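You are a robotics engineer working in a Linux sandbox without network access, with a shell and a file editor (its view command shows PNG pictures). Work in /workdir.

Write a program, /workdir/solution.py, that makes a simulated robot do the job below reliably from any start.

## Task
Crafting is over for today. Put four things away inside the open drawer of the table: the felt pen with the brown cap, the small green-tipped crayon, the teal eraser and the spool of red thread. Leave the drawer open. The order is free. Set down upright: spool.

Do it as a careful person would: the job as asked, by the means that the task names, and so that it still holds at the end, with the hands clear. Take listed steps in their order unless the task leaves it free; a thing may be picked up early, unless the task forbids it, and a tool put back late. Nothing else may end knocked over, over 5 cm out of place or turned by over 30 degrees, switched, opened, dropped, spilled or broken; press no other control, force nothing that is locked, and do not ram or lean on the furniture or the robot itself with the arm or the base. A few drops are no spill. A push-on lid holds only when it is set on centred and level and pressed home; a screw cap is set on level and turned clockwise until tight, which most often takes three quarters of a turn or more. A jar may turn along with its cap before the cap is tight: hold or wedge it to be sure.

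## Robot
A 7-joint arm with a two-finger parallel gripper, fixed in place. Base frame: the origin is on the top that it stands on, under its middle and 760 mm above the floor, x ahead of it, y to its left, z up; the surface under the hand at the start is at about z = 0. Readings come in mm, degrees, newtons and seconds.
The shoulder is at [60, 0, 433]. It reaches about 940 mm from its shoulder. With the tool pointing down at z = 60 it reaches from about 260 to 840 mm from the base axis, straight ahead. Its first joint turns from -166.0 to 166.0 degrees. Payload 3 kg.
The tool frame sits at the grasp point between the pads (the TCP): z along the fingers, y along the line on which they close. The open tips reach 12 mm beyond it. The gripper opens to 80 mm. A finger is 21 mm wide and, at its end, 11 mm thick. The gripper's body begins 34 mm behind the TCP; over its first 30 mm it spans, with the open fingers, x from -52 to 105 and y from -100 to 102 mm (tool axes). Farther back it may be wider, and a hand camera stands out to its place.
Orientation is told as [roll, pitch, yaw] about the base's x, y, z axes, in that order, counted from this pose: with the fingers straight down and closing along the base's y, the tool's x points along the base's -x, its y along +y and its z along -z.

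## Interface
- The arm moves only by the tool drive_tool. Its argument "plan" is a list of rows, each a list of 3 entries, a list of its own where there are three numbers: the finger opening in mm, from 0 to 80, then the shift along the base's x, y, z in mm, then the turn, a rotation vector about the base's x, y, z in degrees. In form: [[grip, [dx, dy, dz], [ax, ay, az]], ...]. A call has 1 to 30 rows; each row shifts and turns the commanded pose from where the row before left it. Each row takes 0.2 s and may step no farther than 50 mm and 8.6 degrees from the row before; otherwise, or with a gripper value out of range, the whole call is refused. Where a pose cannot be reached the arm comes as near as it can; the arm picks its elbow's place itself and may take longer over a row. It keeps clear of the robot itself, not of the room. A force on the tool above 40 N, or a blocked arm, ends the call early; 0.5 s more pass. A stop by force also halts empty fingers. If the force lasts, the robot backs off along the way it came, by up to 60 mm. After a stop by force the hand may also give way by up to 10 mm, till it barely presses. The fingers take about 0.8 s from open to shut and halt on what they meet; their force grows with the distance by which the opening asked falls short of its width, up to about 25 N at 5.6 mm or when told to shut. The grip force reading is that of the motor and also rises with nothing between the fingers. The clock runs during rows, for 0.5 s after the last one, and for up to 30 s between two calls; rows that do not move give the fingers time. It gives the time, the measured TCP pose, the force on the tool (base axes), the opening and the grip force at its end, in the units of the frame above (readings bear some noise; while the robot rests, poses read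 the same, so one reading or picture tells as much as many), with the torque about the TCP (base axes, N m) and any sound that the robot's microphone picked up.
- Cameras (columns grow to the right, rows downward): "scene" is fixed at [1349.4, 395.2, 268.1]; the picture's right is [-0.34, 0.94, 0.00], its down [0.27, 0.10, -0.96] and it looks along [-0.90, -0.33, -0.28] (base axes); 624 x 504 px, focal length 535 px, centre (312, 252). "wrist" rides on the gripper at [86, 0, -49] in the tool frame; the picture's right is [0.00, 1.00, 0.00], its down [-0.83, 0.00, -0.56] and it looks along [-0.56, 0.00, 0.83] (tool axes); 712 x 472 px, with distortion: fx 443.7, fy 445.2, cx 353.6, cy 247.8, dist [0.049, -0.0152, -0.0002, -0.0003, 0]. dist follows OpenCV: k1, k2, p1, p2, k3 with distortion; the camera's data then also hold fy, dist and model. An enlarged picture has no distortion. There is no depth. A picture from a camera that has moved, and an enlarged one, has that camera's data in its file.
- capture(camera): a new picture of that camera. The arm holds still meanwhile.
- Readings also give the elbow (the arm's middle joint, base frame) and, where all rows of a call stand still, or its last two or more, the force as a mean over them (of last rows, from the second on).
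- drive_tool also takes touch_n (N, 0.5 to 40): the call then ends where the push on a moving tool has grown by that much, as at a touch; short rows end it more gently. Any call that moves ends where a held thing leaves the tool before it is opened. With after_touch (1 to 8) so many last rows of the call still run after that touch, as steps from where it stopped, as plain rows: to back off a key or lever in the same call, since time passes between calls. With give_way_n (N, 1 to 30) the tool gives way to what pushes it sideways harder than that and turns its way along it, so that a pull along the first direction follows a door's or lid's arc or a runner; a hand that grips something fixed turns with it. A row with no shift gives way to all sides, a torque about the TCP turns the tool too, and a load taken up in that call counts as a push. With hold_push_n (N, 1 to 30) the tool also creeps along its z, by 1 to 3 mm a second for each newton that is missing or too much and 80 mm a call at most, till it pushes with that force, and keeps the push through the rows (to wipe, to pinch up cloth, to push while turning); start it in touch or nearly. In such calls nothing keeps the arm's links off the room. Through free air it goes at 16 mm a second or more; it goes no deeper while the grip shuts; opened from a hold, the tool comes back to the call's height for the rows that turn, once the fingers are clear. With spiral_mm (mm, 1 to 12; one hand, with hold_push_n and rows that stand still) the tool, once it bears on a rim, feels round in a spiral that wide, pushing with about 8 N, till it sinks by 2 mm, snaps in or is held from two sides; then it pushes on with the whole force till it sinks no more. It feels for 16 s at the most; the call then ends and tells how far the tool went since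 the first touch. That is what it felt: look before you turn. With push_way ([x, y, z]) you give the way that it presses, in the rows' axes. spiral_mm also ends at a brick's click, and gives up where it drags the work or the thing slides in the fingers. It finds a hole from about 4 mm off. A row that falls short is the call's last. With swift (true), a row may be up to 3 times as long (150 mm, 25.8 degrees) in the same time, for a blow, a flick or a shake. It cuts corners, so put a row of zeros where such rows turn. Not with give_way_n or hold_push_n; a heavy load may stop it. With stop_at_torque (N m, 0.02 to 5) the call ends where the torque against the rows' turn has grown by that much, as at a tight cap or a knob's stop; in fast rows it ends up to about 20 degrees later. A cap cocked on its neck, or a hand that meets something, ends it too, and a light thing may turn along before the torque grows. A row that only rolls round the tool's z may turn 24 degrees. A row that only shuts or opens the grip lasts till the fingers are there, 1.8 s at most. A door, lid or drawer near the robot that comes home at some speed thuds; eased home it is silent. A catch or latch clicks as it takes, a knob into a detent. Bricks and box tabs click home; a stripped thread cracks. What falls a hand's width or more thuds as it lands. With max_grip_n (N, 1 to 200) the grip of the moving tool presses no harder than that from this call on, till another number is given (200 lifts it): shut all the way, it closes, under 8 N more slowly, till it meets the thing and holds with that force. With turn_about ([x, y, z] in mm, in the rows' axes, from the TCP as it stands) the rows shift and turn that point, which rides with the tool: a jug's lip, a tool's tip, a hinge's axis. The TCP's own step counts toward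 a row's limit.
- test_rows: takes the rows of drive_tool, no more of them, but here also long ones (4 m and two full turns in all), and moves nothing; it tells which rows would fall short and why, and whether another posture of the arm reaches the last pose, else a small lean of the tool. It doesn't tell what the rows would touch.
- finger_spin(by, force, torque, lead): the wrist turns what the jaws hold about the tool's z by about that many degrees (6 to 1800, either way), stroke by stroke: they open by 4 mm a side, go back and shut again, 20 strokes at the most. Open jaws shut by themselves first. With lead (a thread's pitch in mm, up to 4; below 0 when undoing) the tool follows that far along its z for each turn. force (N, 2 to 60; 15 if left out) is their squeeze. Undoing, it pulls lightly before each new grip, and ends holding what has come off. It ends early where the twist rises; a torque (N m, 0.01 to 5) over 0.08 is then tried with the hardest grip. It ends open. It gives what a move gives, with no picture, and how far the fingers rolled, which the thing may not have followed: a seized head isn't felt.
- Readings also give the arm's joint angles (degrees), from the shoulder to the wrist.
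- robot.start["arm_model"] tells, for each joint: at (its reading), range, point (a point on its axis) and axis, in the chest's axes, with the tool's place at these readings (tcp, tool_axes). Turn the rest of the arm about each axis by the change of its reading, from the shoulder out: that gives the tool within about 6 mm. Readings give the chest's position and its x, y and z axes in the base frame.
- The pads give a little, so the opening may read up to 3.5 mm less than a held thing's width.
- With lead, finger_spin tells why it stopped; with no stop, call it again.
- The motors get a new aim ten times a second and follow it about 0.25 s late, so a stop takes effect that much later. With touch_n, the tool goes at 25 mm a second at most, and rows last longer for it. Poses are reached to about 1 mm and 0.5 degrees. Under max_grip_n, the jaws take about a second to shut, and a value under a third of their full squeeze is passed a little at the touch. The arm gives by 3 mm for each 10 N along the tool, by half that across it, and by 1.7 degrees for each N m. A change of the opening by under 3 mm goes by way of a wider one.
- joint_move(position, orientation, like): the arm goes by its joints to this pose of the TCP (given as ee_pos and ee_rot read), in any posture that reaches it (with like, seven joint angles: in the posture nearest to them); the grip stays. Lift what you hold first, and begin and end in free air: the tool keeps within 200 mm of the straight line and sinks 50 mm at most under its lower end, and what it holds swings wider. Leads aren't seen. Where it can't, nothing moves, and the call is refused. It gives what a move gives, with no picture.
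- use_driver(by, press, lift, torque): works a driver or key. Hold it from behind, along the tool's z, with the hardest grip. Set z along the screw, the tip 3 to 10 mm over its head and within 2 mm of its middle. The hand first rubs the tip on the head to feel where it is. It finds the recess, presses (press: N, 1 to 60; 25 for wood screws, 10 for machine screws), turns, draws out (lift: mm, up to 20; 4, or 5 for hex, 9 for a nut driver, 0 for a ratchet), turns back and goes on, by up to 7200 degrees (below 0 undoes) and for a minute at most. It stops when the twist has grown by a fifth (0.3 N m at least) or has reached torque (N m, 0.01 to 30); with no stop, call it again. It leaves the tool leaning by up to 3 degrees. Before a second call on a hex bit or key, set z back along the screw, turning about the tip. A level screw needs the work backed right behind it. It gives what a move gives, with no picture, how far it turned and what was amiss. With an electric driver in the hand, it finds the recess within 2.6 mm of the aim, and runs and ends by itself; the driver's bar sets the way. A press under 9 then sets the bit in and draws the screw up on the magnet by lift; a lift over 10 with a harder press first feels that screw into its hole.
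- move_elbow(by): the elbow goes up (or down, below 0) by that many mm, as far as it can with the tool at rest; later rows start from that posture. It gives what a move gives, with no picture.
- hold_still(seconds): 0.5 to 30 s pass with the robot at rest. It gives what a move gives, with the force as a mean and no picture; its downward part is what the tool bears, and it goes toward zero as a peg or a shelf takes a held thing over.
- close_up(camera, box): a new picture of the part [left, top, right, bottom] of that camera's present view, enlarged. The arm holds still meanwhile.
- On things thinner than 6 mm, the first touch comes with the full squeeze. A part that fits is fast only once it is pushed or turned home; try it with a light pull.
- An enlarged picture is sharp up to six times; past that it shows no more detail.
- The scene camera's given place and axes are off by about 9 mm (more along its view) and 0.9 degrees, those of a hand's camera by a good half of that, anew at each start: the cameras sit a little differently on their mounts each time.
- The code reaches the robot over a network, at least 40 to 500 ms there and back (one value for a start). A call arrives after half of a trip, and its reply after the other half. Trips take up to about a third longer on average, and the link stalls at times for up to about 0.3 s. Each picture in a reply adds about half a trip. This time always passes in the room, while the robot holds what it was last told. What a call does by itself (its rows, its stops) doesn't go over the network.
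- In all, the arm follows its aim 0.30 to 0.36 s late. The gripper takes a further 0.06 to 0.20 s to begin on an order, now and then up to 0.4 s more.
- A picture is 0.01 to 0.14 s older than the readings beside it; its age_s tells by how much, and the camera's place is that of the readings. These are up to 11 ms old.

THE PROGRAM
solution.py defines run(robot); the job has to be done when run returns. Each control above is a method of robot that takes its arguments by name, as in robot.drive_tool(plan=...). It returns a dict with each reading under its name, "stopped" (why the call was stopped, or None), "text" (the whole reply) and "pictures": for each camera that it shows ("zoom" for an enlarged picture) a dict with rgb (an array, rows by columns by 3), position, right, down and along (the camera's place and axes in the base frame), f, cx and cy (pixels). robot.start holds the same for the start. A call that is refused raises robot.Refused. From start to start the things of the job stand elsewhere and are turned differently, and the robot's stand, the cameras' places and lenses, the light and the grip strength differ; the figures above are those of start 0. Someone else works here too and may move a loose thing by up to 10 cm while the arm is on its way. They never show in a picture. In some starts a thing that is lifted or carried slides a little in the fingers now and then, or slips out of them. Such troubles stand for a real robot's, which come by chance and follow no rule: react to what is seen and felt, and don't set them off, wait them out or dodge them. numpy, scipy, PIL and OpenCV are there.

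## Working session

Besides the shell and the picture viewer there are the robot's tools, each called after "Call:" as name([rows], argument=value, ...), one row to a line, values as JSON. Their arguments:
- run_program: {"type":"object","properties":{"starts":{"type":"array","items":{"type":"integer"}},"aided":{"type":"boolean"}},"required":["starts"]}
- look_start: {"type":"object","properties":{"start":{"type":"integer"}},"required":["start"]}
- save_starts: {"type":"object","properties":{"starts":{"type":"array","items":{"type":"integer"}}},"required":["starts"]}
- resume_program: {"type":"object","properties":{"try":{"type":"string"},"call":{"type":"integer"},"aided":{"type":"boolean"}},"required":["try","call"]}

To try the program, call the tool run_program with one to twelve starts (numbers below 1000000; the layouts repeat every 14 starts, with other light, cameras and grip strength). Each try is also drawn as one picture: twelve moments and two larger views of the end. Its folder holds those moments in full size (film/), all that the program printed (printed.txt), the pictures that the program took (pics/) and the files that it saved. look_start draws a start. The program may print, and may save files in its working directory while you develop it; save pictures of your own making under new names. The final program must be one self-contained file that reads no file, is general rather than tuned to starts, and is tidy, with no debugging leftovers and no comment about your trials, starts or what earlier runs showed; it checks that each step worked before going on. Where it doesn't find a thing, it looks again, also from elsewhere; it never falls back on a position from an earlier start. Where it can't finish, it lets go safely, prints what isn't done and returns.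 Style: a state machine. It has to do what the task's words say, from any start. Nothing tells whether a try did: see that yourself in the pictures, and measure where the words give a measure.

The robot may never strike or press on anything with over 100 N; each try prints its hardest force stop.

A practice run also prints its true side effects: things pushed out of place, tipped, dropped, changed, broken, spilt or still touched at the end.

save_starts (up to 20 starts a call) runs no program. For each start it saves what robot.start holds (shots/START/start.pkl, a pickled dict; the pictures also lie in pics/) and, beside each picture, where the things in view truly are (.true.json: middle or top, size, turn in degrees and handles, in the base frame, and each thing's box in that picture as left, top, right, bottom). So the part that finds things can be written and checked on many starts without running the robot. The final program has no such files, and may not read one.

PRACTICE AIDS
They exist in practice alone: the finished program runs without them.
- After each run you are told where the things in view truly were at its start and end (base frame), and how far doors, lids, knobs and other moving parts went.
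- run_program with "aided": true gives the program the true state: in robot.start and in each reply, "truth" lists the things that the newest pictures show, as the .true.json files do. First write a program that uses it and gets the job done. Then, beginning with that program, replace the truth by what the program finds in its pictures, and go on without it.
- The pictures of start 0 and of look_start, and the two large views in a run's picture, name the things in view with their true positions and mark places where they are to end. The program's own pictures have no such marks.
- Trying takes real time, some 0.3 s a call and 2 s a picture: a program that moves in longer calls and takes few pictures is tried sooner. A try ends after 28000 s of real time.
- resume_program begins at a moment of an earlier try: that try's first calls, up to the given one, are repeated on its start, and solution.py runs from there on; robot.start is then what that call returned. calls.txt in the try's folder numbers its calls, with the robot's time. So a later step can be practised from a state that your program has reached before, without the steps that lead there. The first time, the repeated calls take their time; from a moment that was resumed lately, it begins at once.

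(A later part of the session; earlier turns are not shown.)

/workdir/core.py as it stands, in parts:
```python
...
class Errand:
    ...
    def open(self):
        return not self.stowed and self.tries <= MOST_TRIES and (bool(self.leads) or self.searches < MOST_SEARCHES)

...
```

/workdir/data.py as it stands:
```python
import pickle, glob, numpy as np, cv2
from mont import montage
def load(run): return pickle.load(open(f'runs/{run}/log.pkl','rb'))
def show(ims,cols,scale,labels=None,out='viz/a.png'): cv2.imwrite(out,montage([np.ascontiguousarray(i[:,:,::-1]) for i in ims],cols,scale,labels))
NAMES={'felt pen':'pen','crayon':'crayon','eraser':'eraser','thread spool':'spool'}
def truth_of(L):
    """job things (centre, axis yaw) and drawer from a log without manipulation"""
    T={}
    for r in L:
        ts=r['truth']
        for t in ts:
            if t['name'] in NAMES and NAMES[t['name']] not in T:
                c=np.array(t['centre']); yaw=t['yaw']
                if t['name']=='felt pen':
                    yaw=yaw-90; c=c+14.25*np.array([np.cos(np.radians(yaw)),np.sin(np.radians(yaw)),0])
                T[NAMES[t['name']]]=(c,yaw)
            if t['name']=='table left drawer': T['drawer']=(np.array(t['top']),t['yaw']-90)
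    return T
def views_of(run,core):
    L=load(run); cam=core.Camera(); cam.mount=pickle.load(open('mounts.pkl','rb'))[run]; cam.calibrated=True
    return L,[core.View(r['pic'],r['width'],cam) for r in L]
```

```bash
cd /workdir && cat src/60_plan.py
```

```text
# ---------------------------------------------------------------- what is in the way

@dataclass(frozen=True, eq=False)
class Box:
    """An upright block with no bottom, given by the middle of its top."""
    top: np.ndarray
    yaw: float
    half: tuple

    def gap(self, points):
        x, y, z = np.tensordot(turn(self.yaw * UP), points - self.top, (0, -1))
        return np.maximum(np.maximum(np.abs(x) - self.half[0], np.abs(y) - self.half[1]), z)


ROBOT_PLATE = Box(np.array([-25.0, 45.0, 100.0]), 0.0, (175.0, 175.0))


def box_round(thing):
    yaw = bearing(thing.axes[:, 1 if thing.on_end else 0])
    corners = (thing.placed(thing.kind.corners) - thing.centre) @ turn(yaw * UP)
    return Box(np.append(thing.centre[:2], thing.top), yaw, tuple(np.abs(corners[:, :2]).max(0)))


def furniture(drawer):
    """The table and the drawer's walls, made thick on their outer sides."""
    thick = 400.0
    tops = [(-thick, 0, 0), (0, DRAWER_HALF + thick, DRAWER_RIM), (0, -DRAWER_HALF - thick, DRAWER_RIM),
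            (drawer.depth - WALL + thick, 0, DRAWER_RIM), (drawer.depth + thick, 0, PANEL_TOP)]
    return [Box(top, drawer.yaw, (thick, thick)) for top in drawer.placed(tops)]


def clutter(drawer):
    """Whatever may stand behind the table's front strip."""
    return Box(drawer.placed([-FRONT_STRIP - 500, 0, 120]), drawer.yaw, (500.0, 2000.0))


class Litter:
    """The flat things on the drawer's floor: patches that are paler than wood, and sharp edges next to them."""

    HEIGHT = 9.0

    def __init__(self, drawer, views):
        self.drawer = drawer
        self.corner = np.array([-40.0, -DRAWER_HALF])
        xs, ys = np.arange(self.corner[0], drawer.depth), np.arange(self.corner[1], DRAWER_HALF)
        floor = drawer.placed(grid(xs, ys, [DRAWER_FLOOR + 5]).reshape(len(xs), len(ys), 3))
        window = cv2.getStructuringElement(cv2.MORPH_ELLIPSE, (29, 29))
        pale, sharp, count = np.zeros((3, len(xs), len(ys)))
        for view in views:
            rgb, clear = view.sample(view.rgb, floor)
            clear &= drawer.shows(floor, view.place, 4) & (xs < drawer.depth - WALL - 4)[:, None]
            blueness = cv2.GaussianBlur(shades_of(rgb)[..., 1], (0, 0), 1.2)
            pale += clear * cv2.morphologyEx(np.where(clear, blueness, blueness.max()), cv2.MORPH_TOPHAT, window)
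            sharp += clear * view.sample(view.edges, floor)[0]
            count += clear
        pale, sharp = pale / np.maximum(count, 1), sharp / np.maximum(count, 1)
        patches = cv2.morphologyEx((pale > 0.09).view(np.uint8), cv2.MORPH_OPEN, np.ones((3, 3), np.uint8))
        taken = (sharp > 0.7) & (cv2.distanceTransform(1 - patches, cv2.DIST_L2, 5) < 20)
        taken = cv2.morphologyEx(taken.view(np.uint8), cv2.MORPH_CLOSE, np.ones((9, 9), np.uint8))
        taken = cv2.erode(taken, None) | (patches & (pale > 0.12))
        self.distance = np.minimum(cv2.distanceTransform(1 - taken, cv2.DIST_L2, 5), 100)

    def gap(self, points):
        cells = np.clip((self.drawer.local(points)[..., :2] - self.corner).astype(int), 0, np.array(self.distance.shape) - 1)
        return np.maximum(self.distance[cells[..., 0], cells[..., 1]], points[..., 2] - DRAWER_FLOOR - self.HEIGHT)


HAND = np.vstack([
    grid([-21, 0, 21], span(-103, 103, 21), [-34]),                         # the underside of its body
    grid([-32, 32], span(-103, 103, 42), [-70, -110]),                      # its flanks
    grid([-55, -40], [-20, 0, 20], [-50, -95]),                             # the box at its side
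    grid([66, 89, 112], [-20, 0, 20], [-49, -95]),                          # the camera
    heading(np.arange(0, 360, 45)) * 50 - 120 * UP, heading(np.arange(0, 360, 45)) * 75 - 175 * UP,
])
WRIST = heading(np.arange(0, 360, 45)) * WRIST_ASIDE - WRIST_BACK * UP     # wherever the forearm may join it


def fingers(opening):
    one = np.vstack([grid(span(-10.5, 10.5, 7), [0, 5.5, 11], [FINGER_TIP]),
                     grid([-10.5, 10.5], [14], [-8]), grid([-10.5, 10.5], [27], [-30])]) + [0, opening / 2, 0]
    return np.vstack([one, one * [1, -1, 1]])


def underside(thing):
    """Points on a thing, close enough together to meet whatever is in the way."""
    x, y, z = np.array(thing.kind.size) / 2
    if thing.kind is SPOOL:
        return thing.placed(np.vstack([rod(-x, x, y), rod(-x, x, y / 2)[::2]]))
    return thing.placed(grid(span(-x, x, 10), span(-y, y, 10), [-z, z]))


def crowding(gap):
    """The cost of coming this near to a loose thing."""
    return shortfall(gap, 15) + 12 * shortfall(np.maximum(gap, 0), 4.5)


@dataclass
class Room:
    """Judges poses of the hand by how well it keeps clear of everything."""
    drawer: Drawer
    loose: list

    def cost(self, places, axes, working, level):
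        """The cost of each place for a hand with these axes; its working points may touch the level below."""
        poses = pose_of(places, np.broadcast_to(axes, (len(places), 3, 3)))
        cost = strain(poses, axes)
        cost[places[:, 2] + (HAND @ axes.T)[:, 2].min() < level + 4] = np.inf
        cost[ROBOT_PLATE.gap(wrist_of(poses, axes)) < 75] = np.inf
        for box in furniture(self.drawer):
            cost[box.gap(places[:, None] + WRIST @ axes.T).min(1) < WRIST_RADIUS] = np.inf
        offsets = np.vstack([HAND, working]) @ axes.T
        fixed = [box for box in furniture(self.drawer) + [ROBOT_PLATE] if box.top[2] > level + 25]
        for obstacle in fixed + self.loose:
            left = np.flatnonzero(np.isfinite(cost))
            gap = obstacle.gap(places[left, None] + offsets).min(1)
            cost[left] += np.where(gap < 5, np.inf, 3 * shortfall(gap - 5, 15)) if obstacle in fixed else crowding(gap)
        return poses, cost


# ---------------------------------------------------------------- where to look from, to grip and to set down

def outlook(drawer, points, distance, slant, present, used):
    """A pose from which the camera sees the points well, and from elsewhere than the views used."""
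    yaw, slants, extra = grid(np.arange(-180, 180, 15), np.arange(6, 56, 7), [0, 30, 70, 130]).T
    axes = pitched(yaw, 34 - slants)
    target = points.mean(0)
    eyes = target - (distance + extra)[:, None] * (axes @ CAMERA_AXES)[..., 2]
    poses = pose_of(eyes - axes @ CAMERA_AT, axes)
    seen = (points - eyes[:, None]) @ (axes @ CAMERA_AXES)
    right, down = np.abs(seen[..., 0] / seen[..., 2]), seen[..., 1] / seen[..., 2]
    visible = (right < 0.75) & (down > -0.5) & (down < np.where(right < 0.22, 0.3, 0.46))
    if target[2] < DRAWER_RIM:
        visible &= drawer.shows(points, eyes[:, None]) | (points[:, 2] >= DRAWER_RIM)
    cost = (2 * strain(poses, axes) + 6 * (1 - visible.mean(1)) + np.abs(slants - slant) / 12 + extra / 60
            + np.abs(poses[:, 3] - present[3]) / 200)
    for view in used:
        cost += 5 * shortfall(length(eyes - view.place), 0.85 * distance)
    back = -drawer.local(poses[:, :3])[:, 0]
    cost[poses[:, 2] < np.where(back < FRONT_STRIP, LOOKING_HEIGHT, CLUTTER_HEIGHT)] = np.inf
    cost[(back > BACK_LIMIT) | (poses[:, 0] < ROBOT_PLATE.top[0] - 75)] = np.inf
    cost[ROBOT_PLATE.gap(poses[:, None, :3] + HAND @ axes.swapaxes(1, 2)).min(1) < 60] = np.inf
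    return poses[cost.argmin()] if np.isfinite(cost.min()) else None


def grip_attitudes(thing):
    """Tool axes in which the fingers can shut on the thing, each with a cost."""
    along = thing.axes[:, 0]
    all_round = bearing(along) + np.arange(0.0, 360.0, 15.0)
    aligned = all_round if thing.on_end else all_round[::12]
    leans = grid(all_round if thing.kind is SPOOL else aligned, [0, -10, 10, -20, 20, 30], [0, -10, 10, -20, 20])
    options = [(yaw, pitch, roll, abs(pitch) / 6 + abs(roll) / 4) for yaw, pitch, roll in leans]
    if thing.toppled:
        # Only a steep grip that leans over its top can right it; any other serves to shift it.
        options = [(yaw, pitch, roll, cost + 10 + 2 * abs(heading(yaw) @ along * heading(yaw + 90) @ along))
                   for yaw, pitch, roll, cost in options]
        options += [(yaw, pitch, 0, 0) for yaw, pitch in grid(aligned, STEEP_PITCHES)
                    if pitch * heading(yaw) @ along > -1]
    return [(turn(roll * heading(yaw)) @ pitched(yaw, pitch), cost) for yaw, pitch, roll, cost in options]


def grip_shifts(thing, axes):
    """Where along the thing the fingers may take it. From an end, they pinch the spool's nearer flange."""
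    if thing.kind is not SPOOL:
        return np.array([0.0, -0.1, 0.1, -0.2, 0.2]) * thing.kind.size[0]
    endways = axes[:, 2] @ thing.axes[:, 0]
    return np.array([-16.0 * np.sign(endways) * (abs(endways) > 0.45)])


def grasps(thing, room, present):
    """The costs and poses at which the open fingers stand round the thing, the best first."""
    first_part = thing.axes[:, 0] * thing.kind.parts[0][1][:, 0].mean()
    options = []
    for axes, awkward in grip_attitudes(thing):
        shifts = grip_shifts(thing, axes)
        middles = thing.centre + np.outer(shifts, thing.axes[:, 0])
        working = fingers(thing.seen_from(pose_of(thing.centre, axes)).width + GRIP_PLAY)
        height = thing.bottom + thing.tips - (working @ axes.T)[:, 2].min()
        places = middles + np.outer((height - middles[:, 2]) / axes[2, 2], axes[:, 2])
        poses, cost = room.cost(places, axes, working, thing.bottom)
        hidden = axes[:, 0] @ first_part < -1
        cost += awkward + np.abs(shifts - shifts[0]) / 15 + 0.3 * hidden + np.abs(poses[:, 3] - present[3]) / 600
        options += zip(cost, poses)
    return sorted((option for option in options if np.isfinite(option[0])), key=lambda option: option[0])


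def levelled(held, rise):
    """The tool axes, as near to straight down as may be, in which a held thing's x rises by this angle.

    Where that takes a steep lean, the last of the way is left to the thing itself.
    """
    along = TOOL_DOWN @ held.axes[:, 0]
    missing = rise - np.degrees(np.arctan2(along[2], length(along[:2])))
    limit = max(abs(missing) - RIGHTS_ITSELF, -min(STEEP_PITCHES))
    return turn(np.cross(heading(bearing(along)), UP) * np.clip(missing, -limit, limit)) @ TOOL_DOWN


def first_of_each(cells):
    return np.sort(np.unique(np.floor(cells), axis=0, return_index=True)[1])


class Spots:
    """The poses, with their costs, that set a held thing down at the places in the attitudes; the best first."""

    def __init__(self, held, room, places, attitudes):
        self.held = held
        tips = fingers(held.width + RELEASE_PLAY)
        working = np.vstack([tips, underside(held)])
        found = []
        for axes, awkward in attitudes:
            bottom = (held.placed(held.kind.corners) @ axes[2]).min()
            lowest = min(bottom, (tips @ axes[2]).min())
            poses, cost = room.cost(places - lowest * UP, axes, working, places[0, 2])
            found.append(np.column_stack([cost + awkward + (bottom - lowest) / 4, poses])[np.isfinite(cost)])
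        found = np.vstack(found)
        found = found[found[:, 0].argsort()]
        found = found[first_of_each(found[:, 1:5] / [10, 10, 999, 20])][:900]
        self.costs, self.poses = found[:, 0], found[:, 1:]

    @cached_property
    def points(self):
        """For each pose, the low parts of the hand and of the thing."""
        offsets = np.vstack([fingers(self.held.width + RELEASE_PLAY), underside(self.held), HAND[HAND[:, 2] > -55]])
        return self.poses[:, None, :3] + offsets @ attitude(self.poses).swapaxes(1, 2)

    def box(self, index):
        return box_round(self.held.carried_to(self.poses[index]))

    def varied(self):
        """The numbers of the best poses that differ clearly from one another."""
        return first_of_each(self.poses[:, :4] / [25, 25, 999, 30])[:40]


def drawer_spots(held, room):
    drawer = room.drawer
    floor = drawer.placed(grid(span(20, drawer.depth - 30, 7), span(30 - DRAWER_HALF, DRAWER_HALF - 30, 7),
                               [DRAWER_FLOOR]))
    spins = turn(np.outer(drawer.yaw + np.arange(0.0, 360.0, 10.0), UP))
    attitudes = [(spin @ levelled(held, 90 if held.kind is SPOOL else 0), 0.0) for spin in spins]
    if held.kind is not SPOOL:
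        reach_out = turn(8 * np.cross(heading(azimuth(drawer.middle)), UP))
        attitudes += [(reach_out @ axes, 1.0) for axes, _ in attitudes]
        slope = abs(held.axes[2, 0]) * held.kind.size[0]
        attitudes += [(spin @ TOOL_DOWN, slope / 8) for spin in spins if slope > 3]
    return Spots(held, room, floor, attitudes)


def usual_hold(kind):
    """How a thing of this kind lies between the fingers, in tool axes."""
    thing = Thing(kind, np.zeros(3), turn(kind.postures[0])).resting_on(0.0)
    return thing.seen_from(raised(np.zeros(6), FINGER_TIP + thing.tips))


def best_spots(held, later, room):
    """Poses for setting the held thing into the drawer, ranked by the room that they leave for the later kinds too."""
    own = drawer_spots(held, room)
    others = [spots for spots in (drawer_spots(usual_hold(kind), room) for kind in later) if len(spots.costs)]
    ranked = []
    for index in own.varied():
        total, boxes = own.costs[index], [own.box(index)]
        for spots in others:
            costs = spots.costs + sum(crowding(box.gap(spots.points).min(1)) for box in boxes)
            total += costs.min()
            boxes.append(spots.box(costs.argmin()))
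        ranked.append((total, index))
    return [own.poses[index] for _, index in sorted(ranked)]


def table_spots(held, room, free):
    """Poses for setting a toppled thing down near a free place on the table, as far righted as the grip allows."""
    drawer = room.drawer
    local = drawer.local(np.vstack([place + grid([-25, 0, 25], [-25, 0, 25], [0]) for place in free]))
    places = drawer.placed(np.minimum(local, [-70, np.inf, 0]) * [1, 1, 0])
    spins = turn(np.outer(np.arange(0.0, 360.0, 15.0), UP))
    for rise in (90, 0, -90):
        # The hand leans out over the table's edge, where nothing is in its way, now and for the next grip.
        attitudes = [(axes, 2 + heading(drawer.yaw) @ (axes[:, 2] - axes @ held.axes[:, 0]))
                     for axes in spins @ levelled(held, rise)]
        spots = Spots(held, room, places, attitudes)
        if len(spots.costs):
            return list(spots.poses[spots.varied()])
    return []


def way_between(start, end, drawer):
    """Poses from start to end that keep over the table or the drawer."""
    if drawer.level_under(start) == drawer.level_under(end):
        return swept(start, end, 25)
    gates = np.tile(end, (7, 1))
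    gates[:, :3] = drawer.placed(grid([-45], np.linspace(-150, 150, 7), [end[2]]))
    gates[:, 3] = azimuth(gates) + np.clip(gates[:, 3] - azimuth(gates), ROLL[0] + 1, ROLL[1] - 1)
    detour = length(gates[:, :2] - start[:2]) + length(gates[:, :2] - end[:2])
    gate = brought_in_reach(gates[(np.minimum(strain(gates, attitude(gates)), 9) + detour / 200).argmin()])
    return np.vstack([swept(start, gate, 25), swept(gate, end, 25)])
```

```bash
cd /workdir && cat src/70_job.py; cat src/tail.py; cat hook_table.py; cat tr2.sh
```

```text
# ---------------------------------------------------------------- the job

class State(Enum):
    SURVEY = auto()
    CHOOSE = auto()
    SEARCH = auto()
    LOCATE = auto()
    APPROACH = auto()
    GRIP = auto()
    CARRY = auto()
    SET_DOWN = auto()
    LET_GO = auto()
    INSPECT = auto()
    FINISH = auto()
    DONE = auto()


@dataclass(eq=False)
class Errand:
    """What is known of one of the things to put away."""
    kind: Kind
    thing: Thing = None                             # where it was last seen or left
    leads: list = field(default_factory=list)       # where to look for it, the likeliest first
    doubles: list = field(default_factory=list)     # other things that look like it
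    refused: list = field(default_factory=list)     # grasps that the hand could not take
    stowed: bool = False
    deferred: bool = False
    tries: int = 0
    steady: int = 0                                 # missed grasps after which it still was in the same place
    searches: int = 0

    @property
    def open(self):
        return not self.stowed and self.tries <= MOST_TRIES and (bool(self.leads) or self.searches < MOST_SEARCHES)

    def is_double(self, thing):
        return any(length(thing.centre - other.centre) < 25 for other in self.doubles)

    def allows(self, pose):
        return not any(length(pose[:2] - other[:2]) < 6 and length(pose[3:] - other[3:]) < 8 for other in self.refused)


class Job:
    """The state machine: each state is a method that returns the next state."""

    def __init__(self, robot):
        self.robot, self.arm, self.camera = robot, Arm(robot), Camera()
        self.errands = [Errand(kind) for kind in KINDS]
        self.errand = self.drawer = self.litter = None
        self.grasp = self.held = None
        self.spots = []         # poses for setting the held thing down, the best first
        self.free = []          # places on the table from which a thing was taken
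        self.searched = {}      # the views taken of each patch of the table in searches
        self.surveys = 0

    def run(self):
        state = State.SURVEY
        for step in itertools.count():
            if step == MOST_STEPS:
                state = State.FINISH
            try:
                state = getattr(self, state.name.lower())()
            except self.robot.Refused as refusal:
                print(f"The robot refused a call: {refusal}")
                state = State.DONE if state is State.FINISH else State.FINISH
            if state is State.DONE:
                break
        left = [errand.kind.name for errand in self.errands if not errand.stowed]
        print("Not put away: " + ", ".join(left) if left else "All four things are in the drawer.")

    # ---- moving and looking

    def rise(self):
        """Takes the hand straight up to where it can travel."""
        for _ in range(2):
            if self.arm.pose[2] < LOOKING_HEIGHT - 10:
                self.arm.go(brought_in_reach(at_least(self.arm.pose, LOOKING_HEIGHT)), 25)

    def untwist(self):
        """Takes the hand up and the arm into its plain posture."""
        self.rise()
        angle = azimuth(self.arm.pose)
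        place = SHOULDER * [1, 1, 0] + 420 * heading(angle) + 270 * UP
        ready = np.array([*place, np.clip(self.arm.pose[3], angle - 60, angle + 150), 0, 0])
        self.arm.go(ready, 40)
        self.arm.swing(ready)

    def travel(self, pose, grip):
        """Takes the empty hand to a pose over the things."""
        self.rise()
        if self.arm.glide(swept(self.arm.pose, pose, 45), grip):
            return True
        self.untwist()
        return self.arm.glide(swept(self.arm.pose, pose, 45), grip)

    def look(self):
        return View(self.robot.capture(camera="wrist")["pictures"]["wrist"], self.arm.width, self.camera)

    def look_at(self, points, distance, slant, used):
        pose = outlook(self.drawer, points, distance, slant, self.arm.pose, used)
        if pose is not None:
            self.travel(pose, grip=0)
        return self.look()

    def look_round(self):
        """Views of all that is within reach; each round takes them from other places than the one before."""
        angles = np.arange(-105.0, 106.0, 21.0) * (-1 if azimuth(self.arm.pose) > 0 else 1)
        pitches = np.resize(np.roll([0.0, 28.0], self.surveys), len(angles))
        poses = pose_of(SHOULDER * [1, 1, 0] + 380 * heading(angles) + 430 * UP, pitched(angles, pitches))
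        self.surveys += 1
        self.travel(poses[np.abs(angles - azimuth(self.arm.pose)).argmin()], grip=0)
        self.travel(poses[0], grip=0)
        views = []
        for pose in poses:
            if not self.arm.swing(pose):
                self.travel(pose, grip=0)
            views.append(self.look())
        return views

    def look_into_drawer(self):
        xs, ys = np.array([10, self.drawer.depth - 30]), np.array([-1, 1]) * (DRAWER_HALF - 20)
        floor = grid(span(*xs, 50), span(*ys, 90), [DRAWER_FLOOR])
        rim = grid(xs + [-10, 50], ys * 1.2, [DRAWER_RIM])
        views = []
        for _ in range(2):
            views.append(self.look_at(self.drawer.placed(np.vstack([floor, rim])), 430, 18, views))
        return views

    def look_over(self, place):
        """A view of the patch of table round the place, from elsewhere than in earlier searches."""
        used = self.searched.setdefault(tuple(place.round()), [])
        used.append(self.look_at(place + grid([-170, 0, 170], [-170, 0, 170], [0]), 430, 20, used))
        return used[-1:]

    def search_views(self, near):
        """Views, a few at a time, round a thing's last place, of the drawer, and of all the table within reach."""
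        patches = self.drawer.placed(grid([-130, -380], np.arange(-1500, 1501, 250), [0]))
        patches = patches[(np.abs(length(patches - SHOULDER * [1, 1, 0]) - 520) < 330) & (patches[:, 0] > 0)]
        if near is not None:
            yield self.look_over(near.centre) + self.look_over(near.centre)
        yield self.look_into_drawer()
        for patch in patches[np.abs(azimuth(patches) - azimuth(self.arm.pose)).argsort()]:
            yield self.look_over(patch)

    # ---- what the views and the readings tell

    def sightings(self, errand, views):
        return [(thing, view) for view in views for thing in sightings(errand.kind, view, self.drawer.supports)
                if not errand.is_double(thing)]

    def leads_in(self, errand, seen):
        """The sighted places that are worth a close look; those that two views agree on come first."""
        twice = agreed(seen)
        errand.doubles += [thing for thing in twice if thing.sureness > SURE and not self.drawer.bears(thing, doubt=12)]
        leads = []
        for thing in sorted(twice + [thing for thing, _ in seen],
                            key=lambda thing: thing.toppled - (thing in twice) / 3 - thing.sureness):
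            if thing.sureness > SURE and all(length(thing.centre - other.centre) > 55 for other in leads + errand.doubles):
                leads.append(thing)
        return leads

    def room(self, with_others=True):
        others = [errand.thing for errand in self.errands if errand is not self.errand and errand.thing
                  and (errand.stowed or with_others)]
        behind = [clutter(self.drawer)] if self.errand.thing.toppled else []
        return Room(self.drawer, [self.litter] + behind + [box_round(thing) for thing in others])

    def spots_for(self, thing, grasp):
        held = thing.seen_from(grasp)
        if thing.toppled:
            return table_spots(held, self.room(), self.free or [thing.centre])
        later = [errand.kind for errand in self.errands if errand.open and errand is not self.errand]
        return best_spots(held, later, self.room())

    def checked(self, thing, leeway):
        """The thing as a new view shows it, as it was if the view cannot tell, or None if it has gone.

        The leeway tells how far off it may seem, along each of the tool's axes.
        """
        view = self.look()
        now = tracked(thing, view)
        if now.sureness > SURE / 2 and length((now.centre - thing.centre) @ attitude(self.arm.pose) / leeway) < 1:
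            return now
        return None if gone(thing, view) and self.errand.steady < 2 else thing

    def holding(self):
        return self.arm.width > 4.0

    def lost(self, thing):
        """The thing is not where it should be: it has to be looked for round this place."""
        self.held = None
        self.errand.thing, self.errand.leads = thing, [thing]
        return State.LOCATE

    def missed(self):
        """The grasp came to nothing: the thing is looked for again, and then taken in another way."""
        self.errand.refused.append(self.grasp)
        return self.lost(self.errand.thing)

    def dropped(self):
        """The thing has left the fingers and lies somewhere under them."""
        print(f"The {self.errand.kind.name} slipped out of the fingers.")
        thing = self.held.carried_to(self.arm.pose)
        return self.lost(thing.resting_on(self.drawer.level_under(thing.centre)))

    def next_spot(self):
        """The spot cannot be had: the held thing goes to the next best."""
        self.errand.tries += 1
        self.spots.pop(0)
        return State.CARRY if self.spots and self.errand.tries < MOST_TRIES else State.FINISH

    def lift_towards(self, spot):
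        """Lifts the held thing and takes it over the spot; False if it does not get there."""
        arm = self.arm
        start, end = (at_least(pose, CARRYING_HEIGHT + pose[2] - self.held.carried_to(pose).bottom)
                      for pose in (arm.pose, spot))
        arm.go(brought_in_reach(start), 12)
        return self.holding() and arm.glide(way_between(arm.pose, end, self.drawer)) and self.holding()

    # ---- the states

    def survey(self):
        """Looks round, calibrates the camera, and finds the drawer and leads to the things."""
        views = self.look_round()
        for view in views:
            self.camera.learn_from(view)
        self.camera.calibrate()
        self.drawer = found_drawer(views)
        close = self.look_into_drawer()
        for view in close:
            self.camera.learn_from(view)
        self.camera.calibrate()
        self.drawer = fitted_drawer(fitted_drawer(self.drawer, self.camera.views, 3, 20), close, 1.5, 8)
        if self.drawer.sureness < 0.45:
            print("The open drawer was not found in this round of views.")
            return State.SURVEY if self.surveys < MOST_SEARCHES else State.FINISH
        self.litter = Litter(self.drawer, close)
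        for errand in self.errands:
            errand.leads = self.leads_in(errand, self.sightings(errand, views + close))
            errand.thing = errand.leads[0] if errand.leads else None
        return State.CHOOSE

    def choose(self):
        """Takes up the next errand; a thing that has not been seen at all is searched for first."""
        errands = [errand for errand in self.errands if errand.open]
        if not errands:
            return State.FINISH
        self.errand = min(errands, key=lambda errand: errand.thing is not None or errand.searches > 0)
        if self.arm.twisted:
            self.untwist()
        return State.LOCATE if self.errand.leads else State.SEARCH

    def search(self):
        """Looks for the thing from new places; the first search ends at the first good lead."""
        errand, seen = self.errand, []
        errand.searches += 1
        for views in self.search_views(errand.thing):
            seen += self.sightings(errand, views)
            if errand.searches == 1 and any(thing.sureness > 2 * SURE for thing, _ in seen):
                break
        errand.leads = self.leads_in(errand, seen)
        errand.thing = errand.thing or next(iter(errand.leads), None)
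        return State.CHOOSE

    def locate(self):
        """Takes close views of the likeliest place till two of them agree on the thing."""
        errand = self.errand
        lead = errand.leads.pop(0)
        views, seen, thing = [], [], None
        while thing is None and len(views) < (5 if seen else 3):
            target = surest(thing for thing, view in seen if view is views[-1]) or lead
            points = target.centre + np.vstack([radius * heading(np.arange(0, 360, 45)) for radius in (25, 110)])
            views.append(self.look_at(points, 260, 30, views))
            seen += self.sightings(errand, views[-1:])
            thing = surest(thing for thing in agreed(seen) if thing.sureness > SURE and self.drawer.bears(thing))
            if thing and thing.kind is SPOOL:
                thing = headed(thing, views)
        if thing is None:
            return State.CHOOSE
        errand.steady = errand.steady + 1 if errand.refused and length(thing.centre - lead.centre) < 5 else 0
        level = DRAWER_FLOOR if self.drawer.holds(thing) else 0.0
        errand.thing = thing.resting_on(level) if thing.bottom < level + 8 else thing
        errand.doubles += [other for other in errand.leads if length(other.centre - thing.centre) > 55]
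        errand.leads, errand.searches = [], 0
        errand.stowed = self.drawer.holds(thing) and not thing.toppled
        return State.CHOOSE if errand.stowed else State.APPROACH

    def approach(self):
        """Plans the grip and where to set the thing down, and takes the open hand close over it."""
        errand, thing, arm = self.errand, self.errand.thing, self.arm
        if thing.toppled:
            self.untwist()
        options = [option for option in grasps(thing, self.room(), arm.pose) if errand.allows(option[1])]
        if not errand.deferred and any(other.open for other in self.errands if other is not errand):
            alone = grasps(thing, self.room(with_others=False), arm.pose)
            if alone and (not options or options[0][0] > alone[0][0] + 1.0):
                errand.deferred, errand.leads = True, [thing]
                self.errands.sort(key=lambda other: other is errand)
                return State.CHOOSE
        errand.tries += 1
        self.spots = []
        for _, self.grasp in options[:12]:
            if arm.can_follow(np.vstack([swept(arm.pose, at_least(self.grasp, LOOKING_HEIGHT), 60, 20), self.grasp])):
                self.spots = self.spots_for(thing, self.grasp)
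            if self.spots:
                break
        if not self.spots or errand.tries > MOST_TRIES:
            errand.leads = [thing]
            self.untwist()
            return State.CHOOSE
        hover = withdrawn(self.grasp, 70)
        if not (self.travel(at_least(hover, LOOKING_HEIGHT), thing.seen_from(self.grasp).width + GRIP_PLAY)
                and arm.go(hover, 10, touch=3)):
            return self.missed()
        now = self.checked(thing, leeway=[7, 7, 7])
        if now is None:
            return self.missed()
        errand.thing = now
        swing = turn(wrapped(bearing(now.axes[:, 1]) - bearing(thing.axes[:, 1])) * UP)
        self.grasp = pose_of(now.centre + swing @ (self.grasp[:3] - thing.centre), swing @ attitude(self.grasp))
        return State.GRIP

    def grip(self):
        """Goes down round the thing, feels for the surface under a flat one, and shuts the fingers."""
        thing, arm = self.errand.thing, self.arm
        flat = not thing.on_end
        if not (arm.go(withdrawn(self.grasp, 35), 10, touch=3) and arm.go(raised(self.grasp, 5 * flat), 3, touch=3)):
            return self.missed()
        if flat:
            free = arm.go(raised(self.grasp, -5), 1, touch=2)
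            arm.go(self.grasp if free else raised(arm.pose, TIP_GAP), 5)
        if self.checked(thing, leeway=[20, 6, 20]) is None:
            return self.missed()
        arm.set_grip(0)
        held = thing.seen_from(arm.pose)
        if arm.width > held.width + 8 or not self.holding():
            arm.set_grip(max(arm.width, held.width) + RELEASE_PLAY)
            return self.missed()
        self.held = held.moved([0, -held.centre[1], 0])
        if abs(thing.bottom) < 1:
            self.free.append(thing.centre)
        return State.CARRY

    def carry(self):
        """Takes the thing over its spot and makes sure that the arm can go down there."""
        if self.lift_towards(self.spots[0]) and self.arm.can_follow(straight(self.arm.pose, self.spots[0], 30)):
            return State.SET_DOWN
        if self.holding():
            self.untwist()
        return self.next_spot() if self.holding() else self.dropped()

    def set_down(self):
        """Lowers the thing till it touches, at about the height where it should."""
        arm, spot = self.arm, self.spots[0]
        if arm.go(raised(spot, MOST_SLIDE), 10, touch=3):
            arm.go(raised(spot, -6), 1, touch=2)
        if not self.holding():
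            return self.dropped()
        if length(arm.pose[:2] - spot[:2]) > 6 or arm.pose[2] > spot[2] + MOST_SLIDE:
            return self.next_spot()
        return State.LET_GO

    def let_go(self):
        arm, errand = self.arm, self.errand
        thing = self.held.carried_to(arm.pose)
        arm.set_grip(max(arm.width, self.held.width) + RELEASE_PLAY)
        arm.go(raised(arm.pose, 35), 8)
        self.held = None
        errand.thing = thing.resting_on(self.drawer.level_under(thing.centre))
        errand.stowed = self.drawer.holds(errand.thing)
        return State.INSPECT if errand.stowed else self.lost(errand.thing)

    def inspect(self):
        """Looks into the drawer. What is not plainly where it was put, and the spool always, gets a closer look."""
        views = self.look_into_drawer()
        self.litter = Litter(self.drawer, views)
        for errand in self.errands:
            if errand.stowed:
                thing = surest(tracked(errand.thing, view) for view in views)
                if thing.sureness > SURE and self.drawer.holds(thing) and errand.kind is not SPOOL:
                    errand.thing = thing
                else:
                    errand.stowed, errand.leads = False, [errand.thing]
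        return State.CHOOSE

    def finish(self):
        """Puts anything still held back where it was taken, and takes the hand clear."""
        arm = self.arm
        if self.held:
            self.lift_towards(self.grasp)
            arm.go(raised(arm.pose, self.drawer.level_under(arm.pose) - arm.pose[2]), 3, touch=2)
            arm.set_grip(arm.width + RELEASE_PLAY)
        self.untwist()
        arm.set_grip(80)
        return State.DONE


def run(robot):
    Job(robot).run()


# ======== development log (not part of the final program)
import pickle, time, traceback
HOOKS={}
def run(robot):
    np.set_printoptions(precision=1,suppress=True,linewidth=200)
    job=Job(robot); LOG=[]; F=open('trace.txt','w'); cur=['']; notes=[]
    def P(*a): print(*a,file=F); F.flush()
    cap=robot.capture
    class Proxy:
        def __getattr__(s,n): return getattr(robot,n)
        def capture(s,**k):
            r=cap(**k); e=job.errand
            LOG.append(dict(tag=cur[0],pic=r['pictures']['wrist'],truth=r.get('truth'),pose=job.arm.pose,width=job.arm.width,
                kind=e.kind.name if e else None,thing=(e.thing.centre,e.thing.axes) if e and e.thing else None,held=(job.held.centre,job.held.axes) if job.held else None))
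            P('   pic',len(LOG)-1,job.arm.pose); return r
        def drive_tool(s,**k):
            r=robot.drive_tool(**k)
            if r['stopped'] or r.get('sound') or k.get('touch_n'): P('   drive',len(k['plan']),k.get('touch_n'),r['ee_pos'],'w',r['gripper_width'],'F',r['contact_force'],(r['stopped'] or '').replace('the force on the tool changed by as much as was asked','TOUCH').split('; the comm')[0][:150],r.get('sound') or '')
            if r['stopped'] and 'as much as was asked' not in r['stopped']: notes.append(cur[0]+':'+r['stopped'][18:60])
            if len(k['plan'])==1 and k['plan'][0][0]==0 and cur[0]=='grip': P('   shut',r['ee_pos'],'w',r['gripper_width'],'F',r['contact_force'])
            extra=[x for x in r if x not in KEYS and not x.startswith('stopped')]
            if extra: P('   keys',{x:r[x] for x in extra})
            if any(x.startswith('out of reach') for x in r): notes.append(cur[0]+':short')
            return r
        def move_elbow(s,**k):
            r=robot.move_elbow(**k); P('   elbow',np.int32(job.arm.reading['joint angles']),np.int32(r['joint angles'])); return r
        def joint_move(s,**k):
            try: return robot.joint_move(**k)
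            except robot.Refused as e: P('   joint_move refused',str(e)[:150]); raise
        def test_rows(s,**k):
            r=robot.test_rows(**k)
            if 'every row' not in r['text']: P('   test',r['text'][:150])
            return r
    KEYS={"stops so far","joints allow a turn about the tool's z of",'clock','ee_pos','ee_rot','contact_force','ft_torque','gripper_width','grasp_force','joint angles','elbow','chest position','chest axes','stopped','text','pictures','truth','mean force'}
    job.robot=job.arm.robot=Proxy()
    seq=[]
    def wrap(name):
        f=getattr(job,name)
        def g():
            cur[0]=name; t=time.process_time()
            if 'pre_'+name in HOOKS: HOOKS['pre_'+name](job)
            r=f(); e=job.errand; th=e.thing if e else None
            if name in('carry','set_down') and job.held and 'truth' in robot.start:
                job.look(); h=job.held.carried_to(job.arm.pose); nm={'spool':'thread spool'}.get(e.kind.name,e.kind.name)
                c=h.centre-(14.25*h.axes[:,0] if e.kind is PEN else 0)
                tr=min((x for x in LOG[-1]['truth'] if x['name']==nm),key=lambda x:length(x['centre']-c),default=None)
                if tr:
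                    d=(tr['centre']-c); P('  inhand',d,'tilt',tr.get('tilt'))
                    if length(d)>3.5: notes.append('%s slid %s tilt %s'%(nm,d.round(),tr.get('tilt')))
            P(name,'->',r.name,'t',job.arm.reading['clock'],'cpu %.1f'%(time.process_time()-t),e.kind.name if e else '',*((th.centre,'yaw %.0f'%bearing(th.axes[:,0]),'up' if th.on_end else '','s %.2f'%th.sureness) if th else ()),'w',job.arm.width,'j',np.int32(job.arm.reading['joint angles']))
            if name=='survey':
                P('  mount',job.camera.mount,'drawer',job.drawer.origin,'%.1f %.1f %.2f'%(job.drawer.yaw,job.drawer.depth,job.drawer.sureness))
            if name in('survey','search'):
                for e in job.errands: P('  ',e.kind.name,[(np.int32(x.centre).tolist(),round(x.sureness,2)) for x in e.leads],'dbl',[np.int32(x.centre).tolist() for x in e.doubles])
            if name=='approach' and r is not State.CHOOSE: P('  grasp',job.grasp,'spot',job.spots[0],job.drawer.local(job.spots[0][:3]))
            if name!='choose': seq.append((e.kind.name[:2].upper()+':' if name=='locate' else '')+name[:3])
            return r
        setattr(job,name,g)
    for s in State:
        if s is not State.DONE: wrap(s.name.lower())
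    try: job.run()
    except Exception: P(traceback.format_exc()); print('CRASH',traceback.format_exc()[-400:])
    print(' '.join(seq).replace('loc app gri car set let ins','ok'),notes or '')
    d=job.drawer
    pickle.dump(dict(log=LOG,mount=job.camera.mount,drawer=(d.origin,d.yaw,d.depth) if d else None),open('log.pkl','wb'))

# ---- practice hook: only the spool; it is laid over on the table once
_done=[]
def _only(job):
    job.errands=[e for e in job.errands if e.kind is SPOOL]
def _topple(job):
    if _done or job.errand.kind is not SPOOL: return
    _done.append(1); arm=job.arm
    rng=np.random.default_rng(int(arm.pose[0]*1000)%9999)
    arm.go(raised(arm.pose,25),10)
    p=arm.pose; sg=rng.choice([-1,1])
    ax=attitude(p)[:,1]
    q=pose_of(p[:3],turn(ax*(44 if sg>0 else -44))@attitude(p))
    if not arm.can_follow([q]): q=pose_of(p[:3],turn(ax*(-44 if sg>0 else 44))@attitude(p))
    arm.go(raised(q,25),10); arm.go(raised(q,-5),10,touch=3); arm.set_grip(60); arm.go(raised(arm.pose,60),10); arm.set_grip(0)
HOOKS['pre_choose']=_only
HOOKS['pre_carry']=_topple
#!/bin/bash
grep -v "^choose\|^   pic\|^   elbow\|^locate -> APP" runs/$1/trace.txt | awk '!/^   drive/ || /TOUCH|stopped|thud|click/' | sed -e 's/  */ /g' -e 's/ j \[.*//' -e 's/cpu [0-9.]* //' -e 's/stopped in row//' -e 's/ spot .*\] \[.*\]$//' | cut -c1-${4:-170} | tail -n +${2:-1} | head -n ${3:-200}
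```

```bash
cd /workdir && ./tr2.sh 019_start3 1 120 200
```

```text
survey -> CHOOSE t 59.0 w 0.1
 mount [ 3.4 1.9 -5.3 0. -0. -0.3] drawer [ 546.5 -375. 0. ] 45.2 235.2 0.75
 felt pen [([23, -366, 21], 0.62)] dbl []
 crayon [([447, -508, 6], 0.56)] dbl []
 eraser [([306, -307, 5], 0.72)] dbl []
 spool [([196, -255, 23], 0.66), ([305, -716, 21], 0.29)] dbl []
approach -> GRIP t 99.5 spool [ 196.3 -254.7 21.5] yaw 0 up s 0.71 w 46.3
 grasp [ 195.7 -255.8 30.6 60. -8.7 5. ]
 shut [194.8, -255.2, 29.5] w 27.1 F [-0.3, -0.4, 1.3]
grip -> CARRY t 107.6 spool [ 196.3 -254.7 21.5] yaw 0 up s 0.71 w 27.1
carry -> LOCATE t 120.3 spool [ 199.3 -248.2 25.1] yaw -120 s 0.71 w 0.3
approach -> GRIP t 147.7 spool [ 183.4 -278. 14. ] yaw -119 s 0.70 w 45.5
 grasp [ 183.5 -277.8 14.8 -119.2 -8.7 4.9]
 drive 11 2 [184.0, -278.0, 13.7] w 45.4 F [0.1, 0.6, 0.9]  10: TOUCH 
 shut [184.1, -279.1, 14.6] w 16.0 F [0.4, 0.3, -0.2]
grip -> CARRY t 159.2 spool [ 183.4 -278. 14. ] yaw -119 s 0.70 w 16.0
 inhand [-2.5 -0.2 -0.2] tilt 90
carry -> SET_DOWN t 170.1 spool [ 183.4 -278. 14. ] yaw -119 s 0.70 w 16.0
 drive 20 2 [221.5, -254.4, 14.8] w 16.0 F [-0.4, -0.1, 0.3]  18: TOUCH 
 inhand [-1.8 0.4 -0.2] tilt 90
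set_down -> LET_GO t 177.7 spool [ 183.4 -278. 14. ] yaw -119 s 0.70 w 16.0
let_go -> LOCATE t 181.7 spool [ 220.8 -254.4 14. ] yaw 0 s 0.70 w 38.1
approach -> GRIP t 220.2 spool [ 218.6 -256.1 14. ] yaw -0 s 0.68 w 61.0
 grasp [ 218.6 -256. 14.8 89.5 -10. 0.1]
 drive 11 2 [218.2, -255.0, 13.7] w 60.8 F [-0.2, -0.5, 0.4]  10: TOUCH 
 shut [217.4, -256.1, 14.4] w 42.7 F [-0.4, -0.5, 0.2]
grip -> CARRY t 232.4 spool [ 218.6 -256.1 14. ] yaw -0 s 0.68 w 42.7
 keys {'out of reach, approached as far as the arm can': 'row 6 (row 6: joint 1, 7 at its end (1 is at the shoulder); short by 0.0 mm and 4.0 degrees)'}
 test would fall short: row 1, 2, 3, 4 (row 1: joint 1, 7 at its end (1 is at the shoulder); short by 13.0 mm and 6.0 degrees; another posture of the arm re
 joint_move refused it found no way there; nothing moved
 inhand [ 0.1 -0. -0.4] tilt 90
carry -> CARRY t 252.6 spool [ 218.6 -256.1 14. ] yaw -0 s 0.68 w 42.7
 inhand [ 0.2 0.7 -0.4] tilt 90
carry -> SET_DOWN t 259.3 spool [ 218.6 -256.1 14. ] yaw -0 s 0.68 w 42.7
 drive 21 2 [220.5, -278.7, 14.6] w 42.7 F [-0.2, 0.0, 1.4]  16: TOUCH 
 inhand [-0.4 -0.2 -0.2] tilt 90
set_down -> LET_GO t 266.7 spool [ 218.6 -256.1 14. ] yaw -0 s 0.68 w 42.7
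let_go -> LOCATE t 271.0 spool [ 220.4 -278.8 13.8] yaw 135 s 0.68 w 53.4
 joint_move refused it found no way there; nothing moved
approach -> GRIP t 301.6 spool [ 220.1 -280.9 14. ] yaw 135 s 0.71 w 61.5
 grasp [ 220.1 -280.9 13.2 -135. 0. -0. ]
 drive 11 2 [220.2, -280.2, 12.1] w 61.5 F [-1.2, -0.3, 0.3]  9: TOUCH 
 shut [219.9, -280.1, 12.9] w 42.3 F [0.6, 0.3, -0.1]
grip -> CARRY t 313.7 spool [ 220.1 -280.9 14. ] yaw 135 s 0.71 w 42.3
 inhand [ 0.5 -1. 0.6] tilt 90
carry -> SET_DOWN t 325.2 spool [ 220.1 -280.9 14. ] yaw 135 s 0.71 w 42.3
 drive 21 2 [243.3, -279.7, 13.0] w 42.3 F [0.0, 0.2, 0.6]  18: TOUCH 
 inhand [ 0.7 -1.7 -0.1] tilt 90
set_down -> LET_GO t 332.8 spool [ 220.1 -280.9 14. ] yaw 135 s 0.71 w 42.3
let_go -> LOCATE t 336.4 spool [ 243.3 -279.3 14. ] yaw 0 s 0.71 w 53.6
approach -> GRIP t 354.6 spool [ 244.8 -281.8 14. ] yaw 0 s 0.66 w 45.9
 grasp [ 244.8 -281.8 13.2 0. 0. -0. ]
 drive 11 2 [244.4, -283.8, 12.1] w 45.9 F [0.3, 0.2, 0.5]  10: TOUCH 
 shut [244.5, -283.6, 12.8] w 16.1 F [-0.5, -0.1, 0.2]
grip -> CARRY t 366.2 spool [ 244.8 -281.8 14. ] yaw 0 s 0.66 w 16.1
 inhand [-0.3 -0.8 -0. ] tilt 90
carry -> SET_DOWN t 370.4 spool [ 244.8 -281.8 14. ] yaw 0 s 0.66 w 16.1
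 drive 21 2 [245.9, -256.2, 12.7] w 16.0 F [0.9, -0.6, -0.1]  17: TOUCH 
 inhand [-1.1 -1. 0.1] tilt 90
set_down -> LET_GO t 377.8 spool [ 244.8 -281.8 14. ] yaw 0 s 0.66 w 16.0
let_go -> LOCATE t 381.6 spool [ 246.1 -256. 14.1] yaw 45 s 0.66 w 37.8
approach -> GRIP t 403.5 spool [ 246.1 -258.4 14. ] yaw 46 s 0.74 w 46.4
 grasp [ 259.7 -244.4 17. 45.9 -35.9 34.8]
 drive 11 2 [259.7, -244.2, 15.7] w 46.4 F [-1.1, 0.8, 0.4]  9: TOUCH 
 shut [260.3, -243.2, 16.9] w 26.6 F [0.4, 0.4, 0.2]
grip -> CARRY t 415.8 spool [ 246.1 -258.4 14. ] yaw 46 s 0.74 w 26.6
 inhand [ 0.3 -0.1 0.1] tilt 12
carry -> SET_DOWN t 425.7 spool [ 246.1 -258.4 14. ] yaw 46 s 0.74 w 26.7
 drive 19 2 [269.5, -306.7, 43.9] w 26.7 F [0.3, -0.3, -0.1]  16: TOUCH 
 inhand [0.5 0.3 1. ] tilt 12
set_down -> LET_GO t 433.1 spool [ 246.1 -258.4 14. ] yaw 46 s 0.74 w 26.7
let_go -> LOCATE t 436.7 spool [ 269.5 -305.3 23.9] yaw -90 up s 0.74 w 37.7
 keys {'out of reach, approached as far as the arm can': 'row 8 (row 8: joint 2, 7 at its end (1 is at the shoulder); short by 8.0 mm and 4.0 degrees)'}
approach -> GRIP t 462.9 spool [ 272.7 -299. 21.5] yaw 0 up s 0.76 w 45.5
 grasp [ 272.7 -299. 29. 15. 0. -0. ]
 shut [272.2, -298.1, 28.6] w 26.9 F [0.1, -0.3, 0.7]
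grip -> CARRY t 470.8 spool [ 272.7 -299. 21.5] yaw 0 up s 0.76 w 26.9
 inhand [-2. 0.3 0. ] tilt 1
carry -> SET_DOWN t 478.2 spool [ 272.7 -299. 21.5] yaw 0 up s 0.76 w 26.9
 drive 20 2 [624.5, -276.6, -84.5] w 26.9 F [0.5, -0.8, 0.8]  17: TOUCH 
 inhand [-1.7 -0.4 0.6] tilt 0
set_down -> LET_GO t 490.1 spool [ 272.7 -299. 21.5] yaw 0 up s 0.76 w 26.9
let_go -> INSPECT t 494.4 spool [ 624.7 -276.6 -91.4] yaw -51 up s 0.76 w 38.0
inspect -> CHOOSE t 507.3 spool [ 624.7 -276.6 -91.4] yaw -51 up s 0.76 w 0.0
locate -> CHOOSE t 515.5 spool [ 622.8 -277.5 -91.5] yaw 0 up s 0.71 w 0.0
finish -> DONE t 521.6 spool [ 622.8 -277.5 -91.5] yaw 0 up s 0.71 w 79.4
```

```bash
cd /workdir && ./tr2.sh 019_start0 1 120 200 | tail -n 22; ls runs/019_start0 runs/019_start0/film | head -40; cat dbg.py | head -60
```

```text
 drive 11 2 [549.0, 37.2, 15.9] w 45.8 F [-0.2, 0.9, 0.1]  9: TOUCH 
 shut [549.1, 37.1, 17.0] w 26.3 F [0.1, 0.4, 0.8]
grip -> CARRY t 205.3 spool [555. 17.7 14. ] yaw 104 s 0.73 w 26.3
 inhand [-1.3 -0.9 -0.8] tilt 12
carry -> SET_DOWN t 214.7 spool [555. 17.7 14. ] yaw 104 s 0.73 w 26.3
 drive 19 2 [547.4, 15.7, 44.6] w 26.3 F [-0.2, -0.2, 0.6]  15: TOUCH 
 inhand [-0.8 0.1 -0.2] tilt 12
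set_down -> LET_GO t 221.1 spool [555. 17.7 14. ] yaw 104 s 0.73 w 26.3
let_go -> LOCATE t 224.8 spool [546.8 16.9 24. ] yaw -60 up s 0.73 w 38.6
approach -> GRIP t 239.7 spool [544.3 20.1 21.5] yaw 0 up s 0.74 w 45.8
 grasp [544.3 20.1 29. 30. 0. -0. ]
 shut [544.7, 19.8, 28.2] w 27.0 F [0.9, 0.5, 0.0]
grip -> CARRY t 247.6 spool [544.3 20.1 21.5] yaw 0 up s 0.74 w 27.0
 inhand [-0.9 -1.1 -0.4] tilt 0
carry -> SET_DOWN t 253.2 spool [544.3 20.1 21.5] yaw 0 up s 0.74 w 27.0
 drive 19 2 [637.9, 243.9, -84.7] w 27.0 F [0.1, 0.2, 0.1]  16: TOUCH 
 inhand [-0.8 -0.8 0.4] tilt 0
set_down -> LET_GO t 264.4 spool [544.3 20.1 21.5] yaw 0 up s 0.74 w 27.0
let_go -> INSPECT t 267.4 spool [637.8 243.8 -91.4] yaw -93 up s 0.74 w 38.0
inspect -> CHOOSE t 279.6 spool [637.8 243.8 -91.4] yaw -93 up s 0.74 w 0.0
locate -> CHOOSE t 286.8 spool [636. 243.2 -91.5] yaw 0 up s 0.73 w 0.0
finish -> DONE t 292.6 spool [636. 243.2 -91.5] yaw 0 up s 0.73 w 80.0
runs/019_start0:
calls.txt
film
film.png
log.pkl
pics
printed.txt
solution.py
trace.txt

runs/019_start0/film:
00_0s.png
01_20s.png
02_40s.png
03_85s.png
04_105s.png
05_118s.png
06_142s.png
07_159s.png
08_190s.png
09_225s.png
10_251s.png
11_293s.png
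import core
from core import *
from data import *
np.set_printoptions(precision=2,suppress=True,linewidth=200)
def explain(t,v):
    c=Cutout(v,[t]); c.adapted(t); blur=1+2*v.scale(t.centre); out=[]
    for colour,ev,con,inside in zip(c.colours,c.evidence,c.contrasts,c.masks(t)):
        if c.area(inside)<12: out.append('-'); continue
        sh=np.median(c.shades[inside&(ev>=np.median(ev[inside]))],axis=0)
        d=c.distance(inside); around=c.clear&(d<blur+5)&(d>blur)
        out.append('A %d lvl %.2f in %.2f spill %.2f tint %.2f warm %.2f br %.1f %s'%(c.area(inside),np.percentile(con[inside],75),ev[inside].mean(),np.percentile(ev[around],80) if around.any() else 0,sh[0]+.8*sh[1],sh[0]-sh[1],sh[2],'ok' if colour.fits(sh) else 'HUE'))
    return ' | '.join(out)
def run_views(run):
    D=pickle.load(open(f'runs/{run}/log.pkl','rb')); cam=Camera(); cam.mount=D['mount']; cam.calibrated=True
    return D['log'],[View(r['pic'],r['width'],cam) for r in D['log']],Drawer(*D['drawer']) if D['drawer'] else None
BYNAME={k.name:k for k in KINDS}
def overlay(v,t,col=(255,0,255),im=None):
    im=v.rgb.copy() if im is None else im
    for _,pts in t.kind.parts: cv2.polylines(im,[cv2.convexHull(np.int32(v.pixels(t.placed(pts))*4))],True,col,1,cv2.LINE_AA,2)
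    return im
```

```bash
cd /workdir && python3 - <<E
import pickle,numpy as np
D=pickle.load(open('runs/019_start0/log.pkl','rb'))
for i,r in enumerate(D['log']):
    cs=[np.round(t['centre']).tolist() for t in (r['truth'] or []) if 'crayon' in t['name'] and t['centre'][2]<-50]
    if cs: print(i,r['tag'],cs)
print(D['drawer'])
E
```

```text
11 survey [[539.0, 244.0, -109.0], [708.0, 272.0, -109.0]]
12 survey [[708.0, 272.0, -109.0], [539.0, 244.0, -109.0]]
13 locate [[539.0, 244.0, -109.0], [708.0, 272.0, -109.0]]
14 locate [[539.0, 244.0, -109.0]]
15 approach [[539.0, 244.0, -109.0], [708.0, 272.0, -109.0]]
16 grip [[539.0, 244.0, -109.0], [708.0, 272.0, -109.0]]
17 locate [[548.0, 266.0, -109.0]]
18 locate [[548.0, 266.0, -109.0], [708.0, 272.0, -109.0]]
19 approach [[548.0, 266.0, -109.0], [708.0, 272.0, -109.0]]
20 grip [[548.0, 266.0, -109.0], [708.0, 272.0, -109.0]]
21 carry [[548.0, 266.0, -109.0], [708.0, 272.0, -109.0]]
22 set_down [[548.0, 266.0, -109.0], [708.0, 272.0, -109.0]]
23 locate [[548.0, 266.0, -109.0], [708.0, 272.0, -109.0]]
24 locate [[548.0, 266.0, -109.0]]
25 approach [[548.0, 266.0, -109.0], [708.0, 272.0, -109.0]]
26 grip [[548.0, 266.0, -109.0], [708.0, 272.0, -109.0]]
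27 carry [[548.0, 266.0, -109.0], [708.0, 272.0, -109.0]]
28 set_down [[548.0, 266.0, -109.0], [708.0, 272.0, -109.0]]
29 locate [[548.0, 266.0, -109.0], [708.0, 272.0, -109.0]]
30 locate [[548.0, 266.0, -109.0]]
31 approach [[548.0, 266.0, -109.0], [708.0, 272.0, -109.0]]
32 grip [[548.0, 266.0, -109.0], [708.0, 272.0, -109.0]]
33 carry [[708.0, 272.0, -109.0], [548.0, 266.0, -109.0]]
34 set_down [[708.0, 272.0, -109.0], [548.0, 266.0, -109.0]]
35 inspect [[708.0, 272.0, -109.0], [548.0, 266.0, -109.0]]
36 inspect [[548.0, 266.0, -109.0], [708.0, 272.0, -109.0]]
37 locate [[548.0, 266.0, -109.0], [708.0, 272.0, -109.0]]
38 locate [[548.0, 266.0, -109.0], [708.0, 272.0, -109.0]]
(array([650.8755914 , 121.21475482,   0.        ]), np.float64(90.20833333333333), np.float64(235.0))
```

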